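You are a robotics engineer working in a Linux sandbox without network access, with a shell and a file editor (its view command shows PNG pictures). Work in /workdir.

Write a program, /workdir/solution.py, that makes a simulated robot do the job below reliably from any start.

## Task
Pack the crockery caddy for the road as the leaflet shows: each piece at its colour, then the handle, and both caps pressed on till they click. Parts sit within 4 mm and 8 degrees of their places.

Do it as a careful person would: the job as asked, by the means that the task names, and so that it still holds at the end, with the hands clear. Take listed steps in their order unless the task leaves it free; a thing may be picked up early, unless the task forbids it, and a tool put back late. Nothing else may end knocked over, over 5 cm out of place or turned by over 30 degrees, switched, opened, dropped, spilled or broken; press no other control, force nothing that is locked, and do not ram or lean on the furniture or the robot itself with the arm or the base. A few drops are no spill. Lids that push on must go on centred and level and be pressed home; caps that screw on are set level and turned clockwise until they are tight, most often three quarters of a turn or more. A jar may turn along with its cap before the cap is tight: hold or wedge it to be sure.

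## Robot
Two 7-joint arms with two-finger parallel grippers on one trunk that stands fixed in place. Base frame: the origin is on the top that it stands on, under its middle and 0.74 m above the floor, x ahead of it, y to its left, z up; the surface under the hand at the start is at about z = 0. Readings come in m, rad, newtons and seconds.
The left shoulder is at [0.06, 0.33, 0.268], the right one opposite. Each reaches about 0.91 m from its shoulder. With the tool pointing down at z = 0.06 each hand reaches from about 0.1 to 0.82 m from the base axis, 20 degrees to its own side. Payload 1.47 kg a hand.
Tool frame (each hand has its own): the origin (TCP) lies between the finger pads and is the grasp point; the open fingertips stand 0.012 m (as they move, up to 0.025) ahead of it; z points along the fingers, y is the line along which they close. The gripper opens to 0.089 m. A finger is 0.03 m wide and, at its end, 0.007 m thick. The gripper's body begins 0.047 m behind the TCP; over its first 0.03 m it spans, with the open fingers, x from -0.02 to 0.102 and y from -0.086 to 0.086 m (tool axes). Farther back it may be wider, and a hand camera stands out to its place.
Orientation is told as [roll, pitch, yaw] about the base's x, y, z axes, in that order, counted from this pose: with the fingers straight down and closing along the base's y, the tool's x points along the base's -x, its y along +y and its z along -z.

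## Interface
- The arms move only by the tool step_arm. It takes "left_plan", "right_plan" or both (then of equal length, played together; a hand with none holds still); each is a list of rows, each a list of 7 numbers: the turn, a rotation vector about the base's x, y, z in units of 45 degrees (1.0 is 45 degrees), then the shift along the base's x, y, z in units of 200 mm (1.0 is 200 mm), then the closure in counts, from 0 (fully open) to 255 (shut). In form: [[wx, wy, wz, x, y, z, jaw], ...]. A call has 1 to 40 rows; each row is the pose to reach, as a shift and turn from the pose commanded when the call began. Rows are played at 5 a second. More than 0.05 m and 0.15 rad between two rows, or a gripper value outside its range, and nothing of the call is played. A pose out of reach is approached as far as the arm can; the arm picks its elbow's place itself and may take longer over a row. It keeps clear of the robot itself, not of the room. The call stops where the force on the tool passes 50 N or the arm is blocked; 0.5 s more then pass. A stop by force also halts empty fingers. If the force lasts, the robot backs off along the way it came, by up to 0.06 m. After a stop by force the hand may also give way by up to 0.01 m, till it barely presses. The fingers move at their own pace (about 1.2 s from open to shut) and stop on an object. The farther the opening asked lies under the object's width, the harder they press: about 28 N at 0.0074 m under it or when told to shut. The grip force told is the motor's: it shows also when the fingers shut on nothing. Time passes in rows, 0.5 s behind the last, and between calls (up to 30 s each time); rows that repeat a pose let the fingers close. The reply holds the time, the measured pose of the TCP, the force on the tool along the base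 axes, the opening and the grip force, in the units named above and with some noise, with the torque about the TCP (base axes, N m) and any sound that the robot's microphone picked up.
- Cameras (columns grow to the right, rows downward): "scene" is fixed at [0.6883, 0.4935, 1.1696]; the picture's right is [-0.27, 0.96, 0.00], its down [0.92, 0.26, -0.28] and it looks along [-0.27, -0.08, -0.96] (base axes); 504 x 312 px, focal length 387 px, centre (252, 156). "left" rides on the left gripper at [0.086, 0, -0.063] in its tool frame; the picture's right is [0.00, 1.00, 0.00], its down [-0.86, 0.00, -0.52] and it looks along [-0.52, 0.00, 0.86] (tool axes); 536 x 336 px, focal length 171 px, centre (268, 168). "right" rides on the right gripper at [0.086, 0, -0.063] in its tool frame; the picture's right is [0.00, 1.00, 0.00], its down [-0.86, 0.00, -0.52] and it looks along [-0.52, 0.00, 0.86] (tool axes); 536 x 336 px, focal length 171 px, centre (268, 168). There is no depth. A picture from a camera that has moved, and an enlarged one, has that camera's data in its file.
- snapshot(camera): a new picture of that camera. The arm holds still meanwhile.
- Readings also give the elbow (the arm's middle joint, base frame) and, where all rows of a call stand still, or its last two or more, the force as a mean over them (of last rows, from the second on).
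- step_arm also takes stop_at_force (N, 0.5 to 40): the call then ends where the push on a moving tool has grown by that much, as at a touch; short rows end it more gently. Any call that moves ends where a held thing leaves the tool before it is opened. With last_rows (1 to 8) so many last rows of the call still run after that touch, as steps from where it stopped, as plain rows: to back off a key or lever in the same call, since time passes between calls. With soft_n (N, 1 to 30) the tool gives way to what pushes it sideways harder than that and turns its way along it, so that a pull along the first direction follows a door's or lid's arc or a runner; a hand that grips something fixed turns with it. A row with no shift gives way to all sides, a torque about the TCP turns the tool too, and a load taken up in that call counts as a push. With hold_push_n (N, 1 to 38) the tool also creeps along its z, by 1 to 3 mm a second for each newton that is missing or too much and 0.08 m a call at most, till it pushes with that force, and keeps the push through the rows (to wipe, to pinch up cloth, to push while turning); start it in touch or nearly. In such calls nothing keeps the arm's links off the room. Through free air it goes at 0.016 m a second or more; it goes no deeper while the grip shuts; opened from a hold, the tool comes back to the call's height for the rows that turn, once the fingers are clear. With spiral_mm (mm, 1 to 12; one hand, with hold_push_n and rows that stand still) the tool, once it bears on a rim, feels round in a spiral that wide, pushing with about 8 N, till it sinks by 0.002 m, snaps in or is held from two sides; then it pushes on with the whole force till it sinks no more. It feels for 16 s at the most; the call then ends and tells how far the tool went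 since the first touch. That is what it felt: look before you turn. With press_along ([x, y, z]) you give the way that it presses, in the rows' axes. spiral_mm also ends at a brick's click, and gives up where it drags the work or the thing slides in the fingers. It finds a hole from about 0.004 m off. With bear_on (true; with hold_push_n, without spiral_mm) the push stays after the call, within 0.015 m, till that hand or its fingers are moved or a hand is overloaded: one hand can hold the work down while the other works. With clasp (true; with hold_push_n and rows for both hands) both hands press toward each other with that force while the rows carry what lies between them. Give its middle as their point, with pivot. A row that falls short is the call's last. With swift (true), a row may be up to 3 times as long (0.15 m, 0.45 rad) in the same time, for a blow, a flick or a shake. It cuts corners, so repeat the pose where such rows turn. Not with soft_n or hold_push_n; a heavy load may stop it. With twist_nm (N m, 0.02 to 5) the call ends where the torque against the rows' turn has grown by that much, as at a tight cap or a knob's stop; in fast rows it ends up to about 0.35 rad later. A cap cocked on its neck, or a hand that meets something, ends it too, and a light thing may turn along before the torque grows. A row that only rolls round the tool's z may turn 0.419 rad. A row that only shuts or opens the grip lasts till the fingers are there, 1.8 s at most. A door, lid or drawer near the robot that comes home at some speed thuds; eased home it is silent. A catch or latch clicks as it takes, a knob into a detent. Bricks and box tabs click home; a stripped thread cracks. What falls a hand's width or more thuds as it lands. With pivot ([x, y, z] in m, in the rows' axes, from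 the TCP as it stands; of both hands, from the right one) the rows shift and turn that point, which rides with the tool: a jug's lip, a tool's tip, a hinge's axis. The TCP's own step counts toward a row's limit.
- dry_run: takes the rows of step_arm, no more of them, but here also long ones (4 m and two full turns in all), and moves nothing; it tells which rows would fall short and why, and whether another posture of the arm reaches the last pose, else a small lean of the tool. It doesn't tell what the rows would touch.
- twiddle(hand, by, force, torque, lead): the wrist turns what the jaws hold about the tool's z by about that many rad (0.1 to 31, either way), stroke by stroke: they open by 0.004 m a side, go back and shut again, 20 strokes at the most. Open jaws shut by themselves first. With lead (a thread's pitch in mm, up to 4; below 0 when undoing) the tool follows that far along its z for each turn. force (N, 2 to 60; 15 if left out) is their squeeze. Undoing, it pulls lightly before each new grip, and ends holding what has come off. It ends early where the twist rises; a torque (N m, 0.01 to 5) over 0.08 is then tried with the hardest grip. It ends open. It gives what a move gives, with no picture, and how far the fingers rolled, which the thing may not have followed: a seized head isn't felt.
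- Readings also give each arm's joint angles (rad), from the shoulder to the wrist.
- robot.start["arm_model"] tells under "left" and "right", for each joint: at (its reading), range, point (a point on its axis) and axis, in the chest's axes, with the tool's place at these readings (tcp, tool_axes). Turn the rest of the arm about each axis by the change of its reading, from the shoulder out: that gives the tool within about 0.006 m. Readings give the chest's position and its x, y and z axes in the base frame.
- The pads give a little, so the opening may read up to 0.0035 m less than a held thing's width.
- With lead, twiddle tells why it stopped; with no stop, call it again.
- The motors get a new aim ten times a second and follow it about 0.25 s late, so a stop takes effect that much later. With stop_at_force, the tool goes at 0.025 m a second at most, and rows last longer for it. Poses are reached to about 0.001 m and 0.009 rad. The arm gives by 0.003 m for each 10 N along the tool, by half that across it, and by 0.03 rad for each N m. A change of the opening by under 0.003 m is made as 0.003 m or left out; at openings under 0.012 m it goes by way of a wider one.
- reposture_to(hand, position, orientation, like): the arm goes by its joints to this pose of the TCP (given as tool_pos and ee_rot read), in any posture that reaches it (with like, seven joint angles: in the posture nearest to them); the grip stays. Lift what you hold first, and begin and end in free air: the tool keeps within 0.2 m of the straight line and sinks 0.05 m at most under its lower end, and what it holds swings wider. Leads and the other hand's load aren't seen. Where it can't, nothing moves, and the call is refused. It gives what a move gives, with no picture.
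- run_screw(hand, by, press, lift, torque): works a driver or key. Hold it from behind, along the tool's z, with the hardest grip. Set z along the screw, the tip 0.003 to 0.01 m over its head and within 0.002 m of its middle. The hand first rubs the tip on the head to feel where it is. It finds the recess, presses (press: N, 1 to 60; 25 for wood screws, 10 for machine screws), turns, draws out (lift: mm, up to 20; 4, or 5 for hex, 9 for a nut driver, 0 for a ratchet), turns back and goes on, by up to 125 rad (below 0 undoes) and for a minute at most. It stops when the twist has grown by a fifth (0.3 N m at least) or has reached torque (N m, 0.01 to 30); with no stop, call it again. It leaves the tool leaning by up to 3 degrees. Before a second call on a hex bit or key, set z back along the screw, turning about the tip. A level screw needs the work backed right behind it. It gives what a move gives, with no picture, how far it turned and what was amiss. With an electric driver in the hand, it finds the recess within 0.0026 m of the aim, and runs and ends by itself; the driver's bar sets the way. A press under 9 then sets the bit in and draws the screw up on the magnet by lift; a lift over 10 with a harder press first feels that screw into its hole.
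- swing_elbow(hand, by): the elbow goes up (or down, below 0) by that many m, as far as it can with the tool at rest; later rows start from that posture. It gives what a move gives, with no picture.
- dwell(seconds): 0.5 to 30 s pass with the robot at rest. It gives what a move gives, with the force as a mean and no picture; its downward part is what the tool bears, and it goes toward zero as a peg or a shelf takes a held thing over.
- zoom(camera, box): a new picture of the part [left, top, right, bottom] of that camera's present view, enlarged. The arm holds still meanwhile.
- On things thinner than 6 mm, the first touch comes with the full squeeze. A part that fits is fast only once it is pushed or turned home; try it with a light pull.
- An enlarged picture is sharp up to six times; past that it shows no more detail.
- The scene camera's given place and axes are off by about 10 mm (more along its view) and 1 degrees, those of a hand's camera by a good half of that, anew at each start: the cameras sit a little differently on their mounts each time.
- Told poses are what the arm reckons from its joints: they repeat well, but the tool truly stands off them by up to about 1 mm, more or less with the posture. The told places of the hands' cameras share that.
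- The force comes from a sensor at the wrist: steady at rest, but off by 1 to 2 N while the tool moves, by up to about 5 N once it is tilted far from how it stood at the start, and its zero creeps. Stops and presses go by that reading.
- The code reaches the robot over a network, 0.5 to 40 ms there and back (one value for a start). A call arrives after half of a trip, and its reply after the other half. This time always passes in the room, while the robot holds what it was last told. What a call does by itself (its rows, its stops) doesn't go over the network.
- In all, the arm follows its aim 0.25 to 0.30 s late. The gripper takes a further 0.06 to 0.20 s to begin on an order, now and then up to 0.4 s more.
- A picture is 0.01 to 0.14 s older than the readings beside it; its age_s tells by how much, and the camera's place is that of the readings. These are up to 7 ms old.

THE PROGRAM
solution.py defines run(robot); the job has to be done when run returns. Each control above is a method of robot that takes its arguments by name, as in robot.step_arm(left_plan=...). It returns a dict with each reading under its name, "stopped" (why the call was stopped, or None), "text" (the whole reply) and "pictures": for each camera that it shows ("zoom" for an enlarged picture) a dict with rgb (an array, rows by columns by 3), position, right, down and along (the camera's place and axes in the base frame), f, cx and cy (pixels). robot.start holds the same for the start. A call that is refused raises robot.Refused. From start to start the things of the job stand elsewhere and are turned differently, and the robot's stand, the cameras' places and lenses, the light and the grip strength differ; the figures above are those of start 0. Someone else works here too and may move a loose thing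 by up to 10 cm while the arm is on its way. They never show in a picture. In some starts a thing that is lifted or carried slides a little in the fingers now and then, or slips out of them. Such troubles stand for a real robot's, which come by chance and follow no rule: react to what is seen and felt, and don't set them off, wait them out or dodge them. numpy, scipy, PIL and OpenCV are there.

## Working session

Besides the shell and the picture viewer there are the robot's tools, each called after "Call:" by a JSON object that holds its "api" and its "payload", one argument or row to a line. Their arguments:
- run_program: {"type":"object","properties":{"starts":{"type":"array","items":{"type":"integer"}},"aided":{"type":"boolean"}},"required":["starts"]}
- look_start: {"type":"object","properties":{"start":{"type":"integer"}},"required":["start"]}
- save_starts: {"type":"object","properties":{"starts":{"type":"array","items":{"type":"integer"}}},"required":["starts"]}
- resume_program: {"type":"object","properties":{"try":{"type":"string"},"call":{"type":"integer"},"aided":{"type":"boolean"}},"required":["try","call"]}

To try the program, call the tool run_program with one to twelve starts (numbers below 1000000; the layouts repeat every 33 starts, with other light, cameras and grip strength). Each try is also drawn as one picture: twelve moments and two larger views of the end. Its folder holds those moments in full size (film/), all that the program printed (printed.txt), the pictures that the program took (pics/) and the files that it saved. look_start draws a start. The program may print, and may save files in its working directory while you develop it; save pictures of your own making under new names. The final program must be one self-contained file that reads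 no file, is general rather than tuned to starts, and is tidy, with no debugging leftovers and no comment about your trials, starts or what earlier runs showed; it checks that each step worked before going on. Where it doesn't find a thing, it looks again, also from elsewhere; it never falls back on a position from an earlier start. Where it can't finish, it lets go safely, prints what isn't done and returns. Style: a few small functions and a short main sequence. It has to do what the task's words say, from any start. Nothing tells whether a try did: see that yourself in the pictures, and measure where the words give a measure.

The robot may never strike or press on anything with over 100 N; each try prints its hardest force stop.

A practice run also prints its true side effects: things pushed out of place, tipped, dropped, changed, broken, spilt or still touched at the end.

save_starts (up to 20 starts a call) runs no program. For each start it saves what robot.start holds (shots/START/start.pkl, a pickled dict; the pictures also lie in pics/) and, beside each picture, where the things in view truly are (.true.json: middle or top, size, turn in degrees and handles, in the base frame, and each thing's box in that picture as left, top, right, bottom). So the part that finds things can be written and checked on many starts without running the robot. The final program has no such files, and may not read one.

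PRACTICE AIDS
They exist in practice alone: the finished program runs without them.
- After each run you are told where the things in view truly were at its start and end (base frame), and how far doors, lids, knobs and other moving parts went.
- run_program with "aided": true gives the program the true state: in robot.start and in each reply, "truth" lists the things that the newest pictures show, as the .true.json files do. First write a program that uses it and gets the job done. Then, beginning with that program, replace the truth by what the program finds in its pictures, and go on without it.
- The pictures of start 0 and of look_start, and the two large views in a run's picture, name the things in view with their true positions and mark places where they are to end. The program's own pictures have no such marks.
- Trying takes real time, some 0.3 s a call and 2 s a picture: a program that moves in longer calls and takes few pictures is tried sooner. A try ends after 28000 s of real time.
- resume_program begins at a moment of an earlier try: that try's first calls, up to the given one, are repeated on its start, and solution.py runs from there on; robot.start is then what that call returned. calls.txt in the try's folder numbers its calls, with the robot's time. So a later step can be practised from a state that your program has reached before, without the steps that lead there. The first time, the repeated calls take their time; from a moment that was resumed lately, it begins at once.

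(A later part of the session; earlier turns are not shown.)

```bash
cd /workdir; cat src/c_arm.py src/d_vision.py
```

```text
# ---------------------------------------------------------------- arms

DOWN = np.diag([-1., 1, -1, 1])
WIDEST = .0888
LINK_RADII = np.array([.056, .058, .052, .052, .058, .056, .052, .052, .055, .05, .058, .055, .052, .045])


def tool_pose(at, yaw, tilt=0.0):
    return frame(at) @ spin("z", yaw) @ spin("y", tilt) @ DOWN


def level(pose):
    """The pose without its lean, and with its z down."""
    return tool_pose(pose[:3, 3], np.arctan2(-pose[0, 1], pose[1, 1]))


PARKED = dict(left=tool_pose((.36, .72, .36), -1.7, -.6), right=tool_pose((.40, -.46, .35), 1.7, -.7))


def fingertip(width):
    """How far the fingertips stand ahead of the TCP at this opening."""
    return np.sqrt(.055 ** 2 - (width / 2 - .009) ** 2) - .030


def hand_blocks(width):
    """Fingers and body of the gripper, each as the corners of its far and its near face."""
    tip, half = fingertip(width), width / 2
    blocks = [(box((-.015, .015), (s * half, s * (half + .007)), [tip]),
               box((-.017, .017), (s * half, s * (half + .034)), [tip - .06])) for s in (-1, 1)]
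    for xs, y, zs in [((-.02, .02), half + .042, (-.045, -.085)), ((-.038, .038), .054, (-.075, -.16)),
                      ((.04, .103), .022, (-.047, -.12)), ((-.056, -.04), .02, (-.07, -.12))]:
        blocks.append(tuple(box(xs, (-y, y), [z]) for z in zs))
    return blocks


@cache
def hand_points(width):
    """Points all over the gripper's surface, in the tool frame."""
    points = []
    for far, near in hand_blocks(width):
        corners = np.array([far, near]).reshape(2, 2, 2, 3)
        sides = near[2] - near[0], near[1] - near[0], near[0] - far[0]
        grid = box(*[np.linspace(0, 1, int(norm(side) / .012) + 2) for side in sides])
        u, v, w = (np.c_[1 - t, t] for t in grid[(grid % 1 == 0).any(1)].T)
        points.append(np.einsum("ni,nj,nk,kijc->nc", u, v, w, corners))
    return np.vstack(points)


class Arm:
    """One arm: its kinematics, its moves and its camera."""

    def __init__(self, robot, side):
        self.robot, self.side = robot, side
        model, chest = robot.start["arm_model"][side], np.array(robot.start["chest position"])
        self.zero, self.limits = np.array(model["at"]), np.array(model["range"])
        self.points = np.array(model["point"]) + chest
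        self.axes = model["axis"] / norm(model["axis"], axis=1, keepdims=True)
        self.rest = frame(model["tcp"] + chest)
        self.rest[:3, :3] = np.transpose(model["tool_axes"])
        self.foot = column(.062, 0, .34, self.points[0])
        self.parked = self.posture(PARKED[side][None])[0][0]
        self.mount = np.eye(4)      # from the camera's told pose to its true one
        self.gain = np.ones(3, np.float32)
        self.opening = WIDEST       # as last asked
        self.clicked = False
        self.blocked = []           # postures in which it could not go on
        self.read(robot.start)

    def read(self, reply):
        turn = Rotation.from_euler("xyz", reply[self.side + "_ee_rot"]).as_rotvec()
        self.pose = frame(reply[self.side + "_tool_pos"], turn) @ DOWN
        self.joints = np.array(reply[self.side + "_joint angles"])
        self.width = reply[self.side + "_width"]
        self.force = np.array(reply[self.side + "_ft_force"])
        self.clicked |= any(sound in str(reply.get("heard")) for sound in ("click", "snap"))
        if "blocked" in str(reply["stopped"]):
            self.blocked.append(self.joints)
        return reply["stopped"]

    def forward(self, joints):
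        """For each row of joint angles: the tool's pose, and a point and the axis of each joint."""
        chain, points, axes = np.tile(np.eye(4), (len(joints), 1, 1)), [], []
        for point, axis, angles in zip(self.points, self.axes, (joints - self.zero).T):
            points.append(chain[:, :3, :3] @ point + chain[:, :3, 3])
            axes.append(chain[:, :3, :3] @ axis)
            chain = chain @ frame(point, np.outer(angles, axis)) @ frame(-point)
        return chain @ self.rest, np.stack(points, 1), np.stack(axes, 1)

    def links(self, joints):
        """For each row of joint angles: the middles of balls that cover the links, from the shoulder out."""
        tool, points, axes = self.forward(joints)
        shoulder, upper, elbow, wrist, hand = points[:, (0, 2, 3, 4, 6)].swapaxes(0, 1)
        forearm = wrist - .65 * axes[:, 4] * ((wrist - elbow) * axes[:, 4]).sum(1, keepdims=True)
        reach, along = upper - shoulder, tool[:, :3, 2]
        return np.stack([shoulder - .065 * axes[:, 1], shoulder + .33 * reach - .055 * axes[:, 1], shoulder + .35 * reach,
                         shoulder + .65 * reach, upper, elbow, elbow + .055 * axes[:, 3], (elbow + forearm) / 2 + .045 * axes[:, 3],
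                         forearm, (forearm + wrist) / 2, wrist, hand - .085 * along, hand, hand + .07 * along], 1)

    def follow(self, joints, poses, free=np.ones(7), steps=12):
        """The joint angles that small steps lead to, and by how much they miss the poses."""
        for _ in range(steps):
            reached, points, axes = self.forward(joints)
            shift, turn = offset(reached, poses)
            miss = np.c_[shift, .3 * turn]
            rates = np.concatenate([np.cross(axes, reached[:, None, :3, 3] - points), .3 * axes], 2) * free[:, None]
            step = (rates @ np.linalg.solve(rates.swapaxes(1, 2) @ rates + 1e-5 * np.eye(6), miss[..., None]))[..., 0]
            joints = joints + step / np.maximum(1, abs(step).max(1, keepdims=True) / .3)
        return joints, norm(miss, axis=1)

    def posture(self, poses, swing=0.0):
        """Joint angles for the poses with the elbow swung aside by that much, and their miss."""
        wrist = poses[:, :3, 3] - .247 * poses[:, :3, 2] - self.points[0]
        bearing = np.arctan2(wrist[:, 1], wrist[:, 0])
        yaw, way = np.arctan2(-poses[:, 0, 1], poses[:, 1, 1]), np.sign(self.axes[0, 2])
        joints = np.tile([0, -.2, 0, 2., 0, 1.3, 0], (len(poses), 1))
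        joints[:, 0], joints[:, 2] = way * bearing - swing, swing
        joints[:, 6] = way * (np.pi - (yaw - bearing) % (2 * np.pi))
        joints, miss = self.follow(joints, poses, np.arange(7) != 2, 16)
        joints[:, 6] = (joints[:, 6] + np.pi) % (2 * np.pi) - np.pi
        return joints, miss

    def order(self, control, **arguments):
        """Gives the robot an order; tells why it stopped on the way, if it did."""
        try:
            return self.read(getattr(self.robot, control)(**arguments))
        except self.robot.Refused as refusal:
            raise Trouble(f"the robot refused a move ({refusal})") from refusal

    def play(self, shifts, turns=0, **options):
        """Plays these shifts and turns, one a row."""
        jaw = round(255 * float(np.clip(1 - self.opening / WIDEST, 0, 1)))
        shifts, turns = np.broadcast_arrays(shifts, turns)
        rows = [np.r_[turn / (np.pi / 4), shift / .2].tolist() + [jaw] for shift, turn in zip(shifts, turns)]
        return self.order("step_arm", **{self.side + "_plan": rows}, **options)

    def move(self, pose, stride=.045, **options):
        """Goes straight to the pose."""
        shift, turn = offset(self.pose, pose)
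        count = min(int(max(norm(shift) / stride, norm(turn) / .13)) + 1, 39)
        parts = np.minimum(np.arange(1, count + 2) / count, 1)
        return self.play(np.outer(parts, shift), np.outer(parts, turn), **options)

    def stay(self, rows=3, **options):
        return self.play(np.zeros((rows, 3)), **options)

    def grip(self, opening):
        self.opening = opening
        self.stay()

    def swing(self, joints):
        """Goes by the joints to this posture."""
        pose = self.forward(joints[None])[0][0]
        turn = Rotation.from_matrix((pose @ DOWN)[:3, :3]).as_euler("xyz")
        return self.order("reposture_to", hand=self.side, position=pose[:3, 3].tolist(),
                          orientation=turn.tolist(), like=joints.tolist())

# ---------------------------------------------------------------- seeing

TABLE_COLOUR = np.array([205, 175, 140.])
TINTS = dict(red=(1, -1, 0), yellow=(0, 1, -1), green=(-1, 1, 0), blue=(-1, 0, 1), wood=(1, 0, -1),
             white=(.4, .4, .4), black=(-.4, -.4, -.4))
TESTS = dict(red=lambda r, g, b: r > 1.6 * g,
             yellow=lambda r, g, b: (b < .52 * g) & (g > .66 * r) & (g < r),
             green=lambda r, g, b: (g > 1.2 * r) & (g > 1.2 * b),
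             blue=lambda r, g, b: (b > 1.3 * r) & (b > 1.1 * g),
             wood=lambda r, g, b: (r > 1.3 * g) & (r < 1.7 * g) & (b < .7 * g),
             black=lambda r, g, b: r + g + b < 270,
             grey=lambda r, g, b: (b > .76 * r) & (b < 1.2 * r) & (r > 70),
             white=lambda r, g, b: b > 175,
             paper=lambda r, g, b: (b > .76 * r) & (g > 125))
TABLE = (-.1, -.4, .62, 1.0)        # where things are looked for: least x and y, most x and y
CELL = .003
FOUND = .3      # the least support for a thing that is there
COARSE = (.012, .008, .005, .003, .002, .0015)  # how far from an outline its edge is sought, step by step
FINE = COARSE[2:]
FREE = (.03, .03, .03, .5, .5, .5)
TUMBLES = np.vstack([ROUND[::n] @ spin("y", tilt) for n, tilt in [(24, 0), (4, .7), (2, 1.57), (4, 2.4), (24, np.pi)]])


class View:
    """A picture from a hand's camera, with the fingers blanked out."""

    def __init__(self, picture, arm, wide):
        self.arm, self.tool, self.width, self.wide = arm, arm.pose, arm.width, wide
        self.told = frame(picture["position"], Rotation.from_matrix(
            np.transpose([picture["right"], picture["down"], picture["along"]])).as_rotvec())
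        self.focal, self.centre = picture["f"], np.array([picture["cx"], picture["cy"]]) - .5
        self.raw = picture["rgb"]
        self.develop()

    def develop(self):
        self.image = cv2.GaussianBlur(self.raw.astype(np.float32), (0, 0), .7) * self.arm.gain
        for far, near in hand_blocks(self.width)[:3]:
            self.blank(apply(self.tool, np.r_[far, near]), .001)

    def blank(self, points, margin):
        """Blanks out the convex body round these points."""
        pixels = np.vstack([self.project(points + shift)[0] for shift in box(*[(-margin, margin)] * 3)])
        cv2.fillConvexPoly(self.image, cv2.convexHull(pixels.astype(np.int32)), (np.nan,) * 3)

    @property
    def pose(self):
        return self.told @ self.arm.mount

    def corrected(self, change):
        """The same picture, as from a camera whose pose is changed by that much."""
        view = copy(self)
        view.told = change @ self.told
        return view

    def project(self, points):
        local = apply(inv(self.pose), points)
        return self.focal * local[:, :2] / np.maximum(local[:, 2:], .005) + self.centre, local[:, 2]

    @property
    def size(self):
        return np.array(self.raw.shape[1::-1])

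    def shows(self, points, blockers=()):
        """The share of the points that are in sight."""
        pixels, depth = self.project(points)
        inside = (depth > .02) & (pixels > 0).all(1) & (pixels < self.size - 1).all(1)
        clear = np.isfinite(self.image[pixels[inside, 1].astype(int), pixels[inside, 0].astype(int), 0])
        return (clear & ~hidden(blockers, self.pose[:3, 3], points[inside])).sum() / len(points)

    def box_round(self, points):
        """The part of the picture to enlarge so as to see these points."""
        pixels = np.clip(self.project(points)[0], 0, self.size)
        half = self.size / 2 * np.clip(((np.ptp(pixels, axis=0) + 24) / self.size).max(), .17, .9)
        middle = np.clip((pixels.min(0) + pixels.max(0)) / 2, half, self.size - half)
        return np.r_[middle - half, middle + half].tolist()

    def from_above(self, image, z, area):
        """The image as it falls on the level z: rows along x, columns along y, NaN where it doesn't."""
        lens = np.array([[self.focal, 0, self.centre[0]], [0, self.focal, self.centre[1]], [0, 0, 1]])
        level = np.array([[0, CELL, area[0]], [CELL, 0, area[1]], [0, 0, z], [0, 0, 1]])
        warp = lens @ inv(self.pose)[:3] @ level
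        rows, columns = round((area[2] - area[0]) / CELL), round((area[3] - area[1]) / CELL)
        result = cv2.warpPerspective(image, warp, (columns, rows), flags=cv2.INTER_LINEAR | cv2.WARP_INVERSE_MAP,
                                     borderValue=(np.nan,) * 3)
        result[warp[2, 0] * np.arange(columns) + warp[2, 1] * np.arange(rows)[:, None] + warp[2, 2] < .02] = np.nan
        return result

    def trace(self, points, colour, reach, blockers):
        """Seeks the edge of a convex feature along its outline.

        Gives a row for each spot in sight: the spot, the outline's normal there, how far along it
        the edge lies (NaN if there is none) and the size of a pixel."""
        pixels, depth = self.project(points)
        if depth.min() < .01 or (pixels.max(0) < 0).any() or (pixels.min(0) > self.size).any():
            return np.empty((0, 8))
        first = cv2.convexHull(pixels.astype(np.float32), returnPoints=False)[:, 0]
        second = np.roll(first, -1)
        sides = pixels[second] - pixels[first]
        lengths = norm(sides, axis=1) + 1e-9
        sides = sides / lengths[:, None]
        bends = norm(np.roll(sides, 1, 0) - sides, axis=1) + norm(np.roll(sides, -1, 0) - sides, axis=1)
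        ends = np.r_[0, np.cumsum(lengths / lengths.sum() + .5 * bends / (bends.sum() + 1e-9) * np.minimum(1, lengths / .3))]
        count = int(np.clip(lengths.sum() / 5, 8, 80))
        side, part = np.divmod(np.interp((np.arange(count) + .5) / count * ends[-1], ends, np.arange(len(ends))), 1)
        side = side.astype(int)
        spots = points[first[side]] + part[:, None] * (points[second[side]] - points[first[side]])
        normals = sides[side] @ [[0, -1], [1, 0]]
        pixels, depth = self.project(spots)

        span = np.maximum(reach * self.focal / depth, 2.5)
        across = np.linspace(-1, 1, 2 * int(min(40, span.max() * 1.5)) + 1)

        def sample(shift):
            at = (pixels[:, None] + (np.outer(span, across) + shift)[..., None] * normals[:, None]).astype(np.float32)
            return cv2.remap(self.image, at, None, cv2.INTER_LINEAR, borderValue=(np.nan,) * 3)

        inside = sample(-1)
        step = inside - sample(1)
        strength = step @ np.float32(TINTS[colour]) if colour in TINTS else .6 * norm(step, axis=2)
        left, middle, right = strength[:, :-2], strength[:, 1:-1], strength[:, 2:]
        peaks = np.where((middle >= left) & (middle > right) & (middle > 5), np.sqrt(abs(middle)), 0)
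        for other in COLOURS:
            if colour in COLOURS and colour != other:
                peaks[TESTS[other](*cv2.split(inside[:, 1:-1]))] = 0
        best = np.arange(count), np.argmax(peaks * (1 - .6 * across[1:-1] ** 2), 1)
        fraction = .5 * (left - right)[best] / np.minimum((left - 2 * middle + right)[best], -1e-6)
        found = np.where(peaks[best] > 0, span * (across[best[1] + 1] + fraction * (across[1] - across[0])), np.nan)

        pixel = depth / self.focal
        slant = ((pixels - self.centre) * normals).sum(1) / self.focal
        rows = np.c_[spots, np.c_[normals, -slant] @ self.pose[:3, :3].T, found * pixel, pixel]
        rows = rows[np.isfinite(strength[:, len(across) // 2])]
        return rows[~hidden(blockers, self.pose[:3, 3], rows[:, :3])]


def balance(arm, views):
    """Sets the camera's gains so that the table has its usual colour."""
    table = np.vstack([view.from_above(view.image, 0, (.1, -.2, .5, .8))[::4, ::4].reshape(-1, 3) for view in views])
    table = table[table.sum(1) > np.nanmedian(table.sum(1))]
    arm.gain = np.float32(arm.gain * TABLE_COLOUR / np.median(table, 0))
    for view in views:
        view.develop()


def is_free(shape, pose, blockers):
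    return all(gap(planes, apply(pose, shape.middle)) > .003 for planes in blockers)


def candidates(shape, views, area, blockers, count=4):
    """The free poses at which the colours in the pictures speak most for the shape."""
    border = int(max(norm(points, axis=1).max() for points, _, _ in shape.marks) / CELL) + 2
    wider = np.add(area, np.array([-1, -1, 1, 1]) * border * CELL)
    masks, layers = {}, {}

    def layer(colour, z):
        if colour not in masks:
            masks[colour] = [TESTS[colour](*cv2.split(view.image)) + 0 * view.image[..., 0] for view in views]
        if (colour, z) not in layers:
            seen = np.array([view.from_above(mask, z, wider) for view, mask in zip(views, masks[colour])])
            layers[colour, z] = np.nansum(seen, 0) / (np.isfinite(seen).sum(0) + np.float32(.5))
        return layers[colour, z]

    votes = []
    for attitude in shape.rests:
        vote = 0
        for points, colour, weight in shape.marks:
            for x, y, z in np.rint(apply(attitude, points) / CELL).astype(int):
                vote = vote + weight / len(points) * layer(colour, z * CELL)[border + x:x - border, border + y:y - border]
        votes.append(vote)
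    which, vote = np.argmax(votes, 0), np.max(votes, 0)
    poses = []
    while len(poses) < count and vote.max() > .1:
        i, j = np.unravel_index(vote.argmax(), vote.shape)
        pose = frame((area[0] + i * CELL, area[1] + j * CELL, 0)) @ shape.rests[which[i, j]]
        if is_free(shape, pose, blockers):
            poses.append(pose)
        vote[max(i - 6, 0):i + 7, max(j - 6, 0):j + 7] = 0
    return poses


def edges(outlines, pose, views, reach, blockers):
    return np.vstack([view.trace(apply(pose, points), colour, reach, blockers)
                      for view in views for points, colour in outlines])


def fit(outlines, pose, views, blockers=(), slack=STANDING, reaches=COARSE, about=None, arm=None):
    """Moves the pose until the outlines lie on edges; with an arm, its camera's mount as well.

    The slack is told in the frame about, by default the pose's own without its lean."""
    slack = np.r_[slack, np.full(6 * bool(arm), .02)]
    total, pivot = np.zeros(len(slack)), inv(pose) @ (level(pose) if about is None else about)
    for reach in reaches:
        rates, misses = [], []
        for view in views:
            rows = edges(outlines, pose, [view], reach, blockers)
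            rows = rows[np.isfinite(rows[:, 6])]
            spots, normals = rows[:, :3], rows[:, 3:6]
            frames = [(1, pose @ pivot)] + [(-1, view.pose)] * bool(arm)
            rates.append(np.hstack([sign * part @ at[:3, :3] for sign, at in frames
                                    for part in (normals, np.cross(spots - at[:3, 3], normals))]))
            misses.append(rows[:, 6:])
        rates, (miss, pixel) = np.vstack(rates), np.vstack(misses).T
        noise, step = np.hypot(pixel, .0005), np.zeros(len(slack))
        for scale in (reach, reach / 2, reach / 4, reach / 6, reach / 6):
            weight = 1 / noise ** 2 / (1 + ((miss - rates @ step) / np.maximum(scale, pixel / 2)) ** 2)
            step = np.linalg.solve(rates.T * weight @ rates + np.diag(slack ** -2), rates.T @ (weight * miss) - total / slack ** 2)
        pose, total = pose @ pivot @ frame(step[:3], step[3:6]) @ inv(pivot), total + step
        if arm:
            arm.mount = arm.mount @ frame(step[6:9], step[9:])
    return pose


def support(outlines, pose, views, blockers=(), tolerance=.001):
    miss, pixel = edges(outlines, pose, views, 3 * tolerance, blockers)[:, 6:].T
    return np.nansum(np.exp(-(miss / np.hypot(.7 * pixel, tolerance)) ** 2)) / (len(miss) + 10)


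def is_missing(shape, pose, views, blockers):
    """Whether the pictures have a clear view of the pose, and yet do not show the shape there."""
    return (support(shape.outlines, pose, views, blockers, .002) < FOUND / 2
            and len(edges(shape.outlines, pose, views, .002, blockers)) >= 12
            and any(view.wide and view.shows(apply(pose, shape.points), blockers) > .2 for view in views))


def best_fit(shape, outlines, starts, views, blockers, slack):
    """Of the free poses that fits lead to from these starts, the one that the pictures support most."""
    reaches = (.03, .02) * bool(norm(shape.middle) > .15) + COARSE
    poses = [fit(outlines, pose, views, blockers, slack, reaches) for pose in starts]
    rated = [(pose, support(outlines, pose, views, blockers)) for pose in poses if is_free(shape, pose, blockers)]
    return max(rated, key=lambda pair: pair[1], default=(None, 0))


def search(shape, views, blockers, area):
    """The pose within the area at which the pictures show the shape best, and how well they do."""
    wide = [view for view in views if view.wide]
    plain = shape.outlines if shape.doubts is None else shape.outlines[:1]
    pose, score = best_fit(shape, plain, candidates(shape, wide, area, blockers), wide, blockers, shape.slack)
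    if pose is None or shape.doubts is None:
        return pose, score
    pose = max(pose @ shape.doubts, key=lambda pose: support(shape.outlines[1:], pose, views, blockers, .0015))
    twins = pose @ shape.doubts[::len(shape.doubts) // 2]
    pose = max((fit(shape.outlines, twin, views, blockers, shape.slack, FINE) for twin in twins),
               key=lambda pose: support(shape.outlines[1:], pose, views, blockers))
    return pose, support(shape.outlines, pose, wide, blockers)


def search_fallen(shape, views, blockers):
    """The same for a thing that has fallen: first on its side on the table, then anyhow on something else."""
    wide, core = [view for view in views if view.wide], shape.marks[0][0].mean(0, keepdims=True)
    rests = np.vstack([lifted(shape.falls, height) for height in (0, .015, .03, .05)])
    spots = [apply(pose, core)[0] for pose in candidates(replace(shape, rests=rests), wide, TABLE, blockers, 3)]
    lying = [frame((spot - apply(fall, core)[0]) * (1, 1, 0)) @ fall for spot in spots for fall in shape.falls]
    anyhow = [frame(spot) @ tumble @ frame(-core[0]) for spot in spots for tumble in TUMBLES]
    for starts, slack in [(lying, STANDING), (anyhow, FREE)]:
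        yield best_fit(shape, shape.outlines, starts, wide, blockers, slack)
```

```bash
cd /workdir; cat src/e_plan.py
```

```text
# ---------------------------------------------------------------- planning

ROOM = [solid(box(*spans)) for spans in [((-1, 1), (-1.5, 1.5), (-1, 0)),           # the table
                                         ((-1, -.18), (-1.5, 1.5), (0, 2)),         # the wall behind it
                                         ((-.14, .042), (-.042, .042), (0, .11)),   # the robot's clamp
                                         ((-.08, -.01), (-.03, .03), (0, 2))]]      # and its pole
KNUCKLES = np.array([(0, -.055, -.025), (0, .055, -.025), (.07, 0, -.085)])     # and the camera, in the tool frame
SWINGS = np.array([0, -.4, .4, -.8, .8, -1.2, 1.2])
ROOMY = 6       # a way that costs less than this is good enough
TRAVEL = .23    # above this height nothing on the table is in the way
STRIDE = .9     # how far a joint turns in one move
BERTH, SAG = .013, .022     # the room left round a load that is carried low, and the more left under it
GRID = np.dstack(np.mgrid[-.25:.8:.007, -.5:1.1:.007])     # where the height of things is reckoned
SPOTS = box(np.arange(-.04, .62, .02), np.arange(-.3, .95, .02), [0])     # where a load may pass


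def crowding(solids, points, least, scale, radius=0.0):
    """For each set of points: a cost that grows as they near the solids, and is infinite too near."""
    cost = np.zeros(len(points))
    if len(points):
        centres = points.mean(1)
        spread = norm(points - centres[:, None], axis=2).max() + np.max(radius) + least + 5 * scale
        for planes in solids:
            near = (gap(planes, centres) < spread) & np.isfinite(cost)
            room = (gap(planes, points[near]) - radius).min(1) - least
            cost[near] += np.where(room > 0, np.exp(-abs(room) / scale), np.inf)
    return cost


def link_cost(arm, joints, solids):
    """The cost of each posture: the arm near solids or itself, near its joints' ends, or near where it was blocked."""
    balls, others = arm.links(joints), [planes for planes in solids if planes is not arm.foot]
    play = np.minimum(joints - arm.limits[:, 0], arm.limits[:, 1] - joints).min(1)
    fold = norm(apply(arm.forward(joints)[0], KNUCKLES)[:, :, None] - balls[:, None, :3], axis=3).min((1, 2))
    return 3 * (crowding(others, balls, .008, .015, LINK_RADII) + crowding([arm.foot], balls[:, 9:], .02, .02, LINK_RADII[9:])
                + np.where(play > .1, np.exp(-abs(play) / .15), np.inf) + np.exp((.095 - fold) / .01)
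                + sum(2 * np.exp(-3 * norm(joints - blocked, axis=1) ** 2) for blocked in arm.blocked))


@cache
def surroundings(arm):
    """What is always in the arm's way: the room, and the other arm where it is parked."""
    balls = arm.other.links(arm.other.parked[None])[0]
    bodies = [lathe((.7 * r, -.7 * r), (r, 0), (.7 * r, .7 * r), (0, r), (0, -r), n=8) + at for at, r in zip(balls, LINK_RADII + .02)]
    return ROOM + [solid(np.vstack(bodies[a:b])) for a, b in [(0, 3), (2, 6), (5, 11), (10, 14)]]


def above(thing, pose, tools, width):
    """The tool poses raised to where the hand and the thing in it can travel."""
    lowest = np.minimum(apply(tools, hand_points(width))[..., 2].min(-1), apply(pose, thing.shape.points)[:, 2].min())
    return lifted(tools, np.maximum(TRAVEL - lowest, .04))


def grasps(grip):
    """The tool poses of this grip, in the thing's frame."""
    tools = tool_pose((0, 0, 0), np.add(grip.sides, np.pi / 2)[:, None], np.array([grip.leans])).reshape(-1, 4, 4)
    return frame(grip.pivot, (0, grip.slope, 0)) @ tools @ frame((0, 0, grip.bite - fingertip(grip.width)))


def hand_cost(tools, widths, solids, least):
    """The cost of each tool pose for the hand coming down open, and shut. The widths are those two openings."""
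    cost = np.where(tools[:, 2, 2] < -.5, 1 + tools[:, 2, 2], np.inf)
    for rise, width in [(0, widths[0]), (.05, widths[0]), (0, widths[1])]:
        ok = np.isfinite(cost)
        cost[ok] += crowding(solids, apply(lifted(tools[ok], rise), hand_points(width)), least, .006)
    return cost


def approach_costs(arms, thing, pose, holds, widths, solids, least=.001):
    """For each arm: the cost of each hold, turned in all ways that are alike, and the posture to come down from."""
    tools = (pose @ thing.shape.alike @ holds[:, None]).reshape(-1, 4, 4)
    cost = hand_cost(tools, widths, solids, least)
    for arm in arms:
        costs, postures = np.full(len(tools), np.inf), np.zeros((len(tools), 7))
        ok = np.isfinite(cost) & (norm(pose[:2, 3] - arm.points[0, :2]) < .8)
        costs[ok] = cost[ok] + hand_cost(tools[ok], widths, surroundings(arm), least)
        ok = np.isfinite(costs)
        if ok.any():
            low, swing = np.repeat(tools[ok], len(SWINGS), 0), np.tile(SWINGS, ok.sum())
            high = above(thing, pose, low, widths[1])
            start, miss = arm.posture(high, swing)
            total, joints = np.where(miss < 1e-4, .6 * abs(swing), np.inf), start.copy()
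            for part in np.linspace(0, 1, 4):
                go = np.isfinite(total)
                if go.any():
                    joints[go], miss = arm.follow(joints[go], (high + part * (low - high))[go], steps=4)
                    total[go] += np.where(miss < 1e-4, link_cost(arm, joints[go], solids + surroundings(arm)) / 3, np.inf)
            best = total.reshape(ok.sum(), -1).argmin(1) + np.arange(ok.sum()) * len(SWINGS)
            costs[ok], postures[ok] = costs[ok] + total[best], start[best]
        yield costs.reshape(len(holds), -1), postures.reshape(len(holds), -1, 7)


@dataclass
class Approach:
    """A way to bring an arm's hand to a thing: straight down from a posture."""
    cost: float
    arm: Arm
    posture: np.ndarray
    grip: Grip
    hold: np.ndarray        # the tool's pose in the thing's frame


def plan_take(arms, thing, goal, solids, busy):
    """The best way to take the thing so that it can be set down at the goal, or None."""
    ways = []
    for rank, grip in enumerate(thing.grips):
        holds = grasps(grip)
        takes = approach_costs(arms, thing, thing.pose, holds, (grip.opening, grip.width), solids)
        puts = approach_costs(arms, thing, goal, holds, (grip.loose, grip.width), solids)
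        for arm, (take, postures), (put, _) in zip(arms, takes, puts):
            cost = take + put.min(1, keepdims=True) + (arm is not busy) + 2 * rank
            i, j = np.unravel_index(cost.argmin(), cost.shape)
            ways.append(Approach(cost[i, j], arm, postures[i, j], grip, thing.shape.alike[j] @ holds[i]))
        way = min(ways, key=lambda way: way.cost)
        if way.cost < ROOMY:
            break
    return way if np.isfinite(way.cost) else None


def plan_put(arm, thing, grip, hold, goal, solids):
    """The best way to set down at the goal a thing that is held like that, or None."""
    (cost, postures), = approach_costs([arm], thing, goal, hold[None], (grip.loose, grip.width), solids, -.002)
    j = cost.argmin()
    return Approach(cost[0, j], arm, postures[0, j], grip, thing.shape.alike[j] @ hold) if np.isfinite(cost[0, j]) else None


def free_spots(solids, near, attitudes):
    """Poses on the table in these attitudes, at a few spots well apart; first the roomy ones near this point."""
    spots = box(np.arange(.2, .51, .02), np.arange(-.2, .85, .02), [.005])
    room = np.min([gap(planes, spots) for planes in solids], 0)
    merit = np.where(room > .05, np.minimum(room, .09) - .1 * norm(spots - near, axis=1), -np.inf)
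    for _ in range(6):
        spot = spots[merit.argmax()]
        if np.isfinite(merit.max()):
            yield from frame(spot * (1, 1, 0)) @ attitudes
        merit[norm(spots - spot, axis=1) < .1] = -np.inf


def way_cost(arm, way, points, solids):
    """The cost of going through these postures with these points of the tool frame."""
    joints = np.vstack([np.linspace(a, b, 12)[1:] for a, b in zip(way, way[1:])])
    crowded = crowding(solids, apply(arm.forward(joints)[0], points), .004, .012) + link_cost(arm, joints, solids)
    return crowded.max() + abs(np.diff(way, axis=0)).sum()


def high_route(arm, end, points, solids):
    """Postures that lead the arm, and these points of its tool frame, over everything to the end posture."""
    direct = np.linspace(arm.joints, end, 3)
    ways = [direct[::2], np.array([arm.joints, arm.parked, end])]
    for out, up in [(0, .04), (0, .08), (0, .14), (0, .2), (.1, .06), (.2, .1)]:
        raised = arm.follow(direct, frame((out, 0, up)) @ arm.forward(direct)[0])[0]
        ways += [np.r_[direct[:1], via, direct[2:]] for via in (raised[1:2], raised)]
    costs = [way_cost(arm, way, points, solids) for way in ways]
    if np.isinf(min(costs)):
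        raise Trouble("there is no free way for the arm")
    way = ways[np.argmin(costs)]
    return [stop for a, b in zip(way, way[1:]) for stop in np.linspace(a, b, int(abs(b - a).max() / STRIDE) + 2)[1:]]


def relief(solids):
    """How high the solids reach over each point of the grid, with a berth round them."""
    tops = np.zeros(GRID.shape[:2])
    for planes in solids:
        slopes = planes[:, 2] + 1e-7
        heights = (BERTH - planes[:, 3] - GRID @ planes[:, :2].T) / slopes
        top, bottom = heights[..., slopes > 0].min(-1), heights[..., slopes < 0].max(-1)
        tops = np.maximum(tops, np.where(top > bottom, top, 0))
    return tops


def height_at(tops, points):
    cells = (points[..., :2] - GRID[0, 0]) / (GRID[1, 1] - GRID[0, 0])
    return map_coordinates(tops, np.moveaxis(cells, -1, 0), order=0, mode="nearest")


def shortfall(tops, tools, points):
    """How far each tool pose has to rise for these points of its frame to pass over the relief."""
    points = apply(tools, points)
    return (height_at(tops, points) + SAG - points[..., 2]).max(-1)


def lowest_path(arm, end, points, solids, tops):
    """Tool poses and postures along the way to under the end posture that keeps lowest and freest."""
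    direct = arm.forward(np.linspace(arm.joints, end, 20))[0]
    spots = np.r_[direct[[0, -1], :3, 3] * (1, 1, 0), SPOTS]
    apart = distance_matrix(spots, spots) + 1e-6
    part = apart[0] / (apart[0] + apart[1])
    yaw = offset(direct[:-1], direct[1:])[1][:, 2].sum()
    lean = offset(spin("z", yaw) @ direct[0], direct[-1])[1]
    tools = frame(turn=np.outer(part, lean)) @ spin("z", part * yaw) @ direct[0]
    tools[:, :3, 3] = spots
    tools = lifted(tools, shortfall(tops, tools, points))
    joints, miss = arm.follow(arm.joints + np.outer(part, end - arm.joints), tools, steps=8)
    risk = (apply(tools, points)[..., 2].min(1) + height_at(gaussian_filter(tops, 5), spots) + np.maximum(spots[:, 0] - .48, 0)
            + .01 * np.minimum(link_cost(arm, joints, solids) + 1e4 * miss, 1e3))
    before = dijkstra(np.where(apart < .03, apart * (risk + risk[:, None]), 0), indices=1, return_predecessors=True)[1]
    path = [0]
    while before[path[-1]] >= 0:
        path.append(before[path[-1]])
    return tools[path], joints[path]


def low_route(arm, end, height, points, solids):
    """Postures that lead a load round what stands on the table, low enough for a fall to do no harm; or None.

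    They begin straight above the tool, and end at that height or more under the end posture."""
    tops = relief(solids)
    tools, joints = lowest_path(arm, end, points, solids, tops)
    heights = maximum_filter1d(np.r_[tools[:-1, 2, 3], max(tools[-1, 2, 3], height)], 3)

    def is_short_cut(a, b):
        return abs(b - a).max() < STRIDE and shortfall(tops, arm.forward(np.linspace(a, b, 12))[0], points).max() < SAG / 3

    for extra in (0, .03, .06) * (len(tools) > 1):
        joints, miss = arm.follow(joints, lifted(tools, heights + extra - tools[:, 2, 3]))
        stops = [0]
        while stops[-1] < len(joints) - 1:
            ahead = np.arange(len(joints))[stops[-1] + 1:][:8]
            stops.append(max(k for k in ahead if k == ahead[0] or is_short_cut(joints[stops[-1]], joints[k])))
        if miss.max() < 1e-3 and np.isfinite(way_cost(arm, joints[stops], points, solids)):
            return list(joints[stops])
    return None
```

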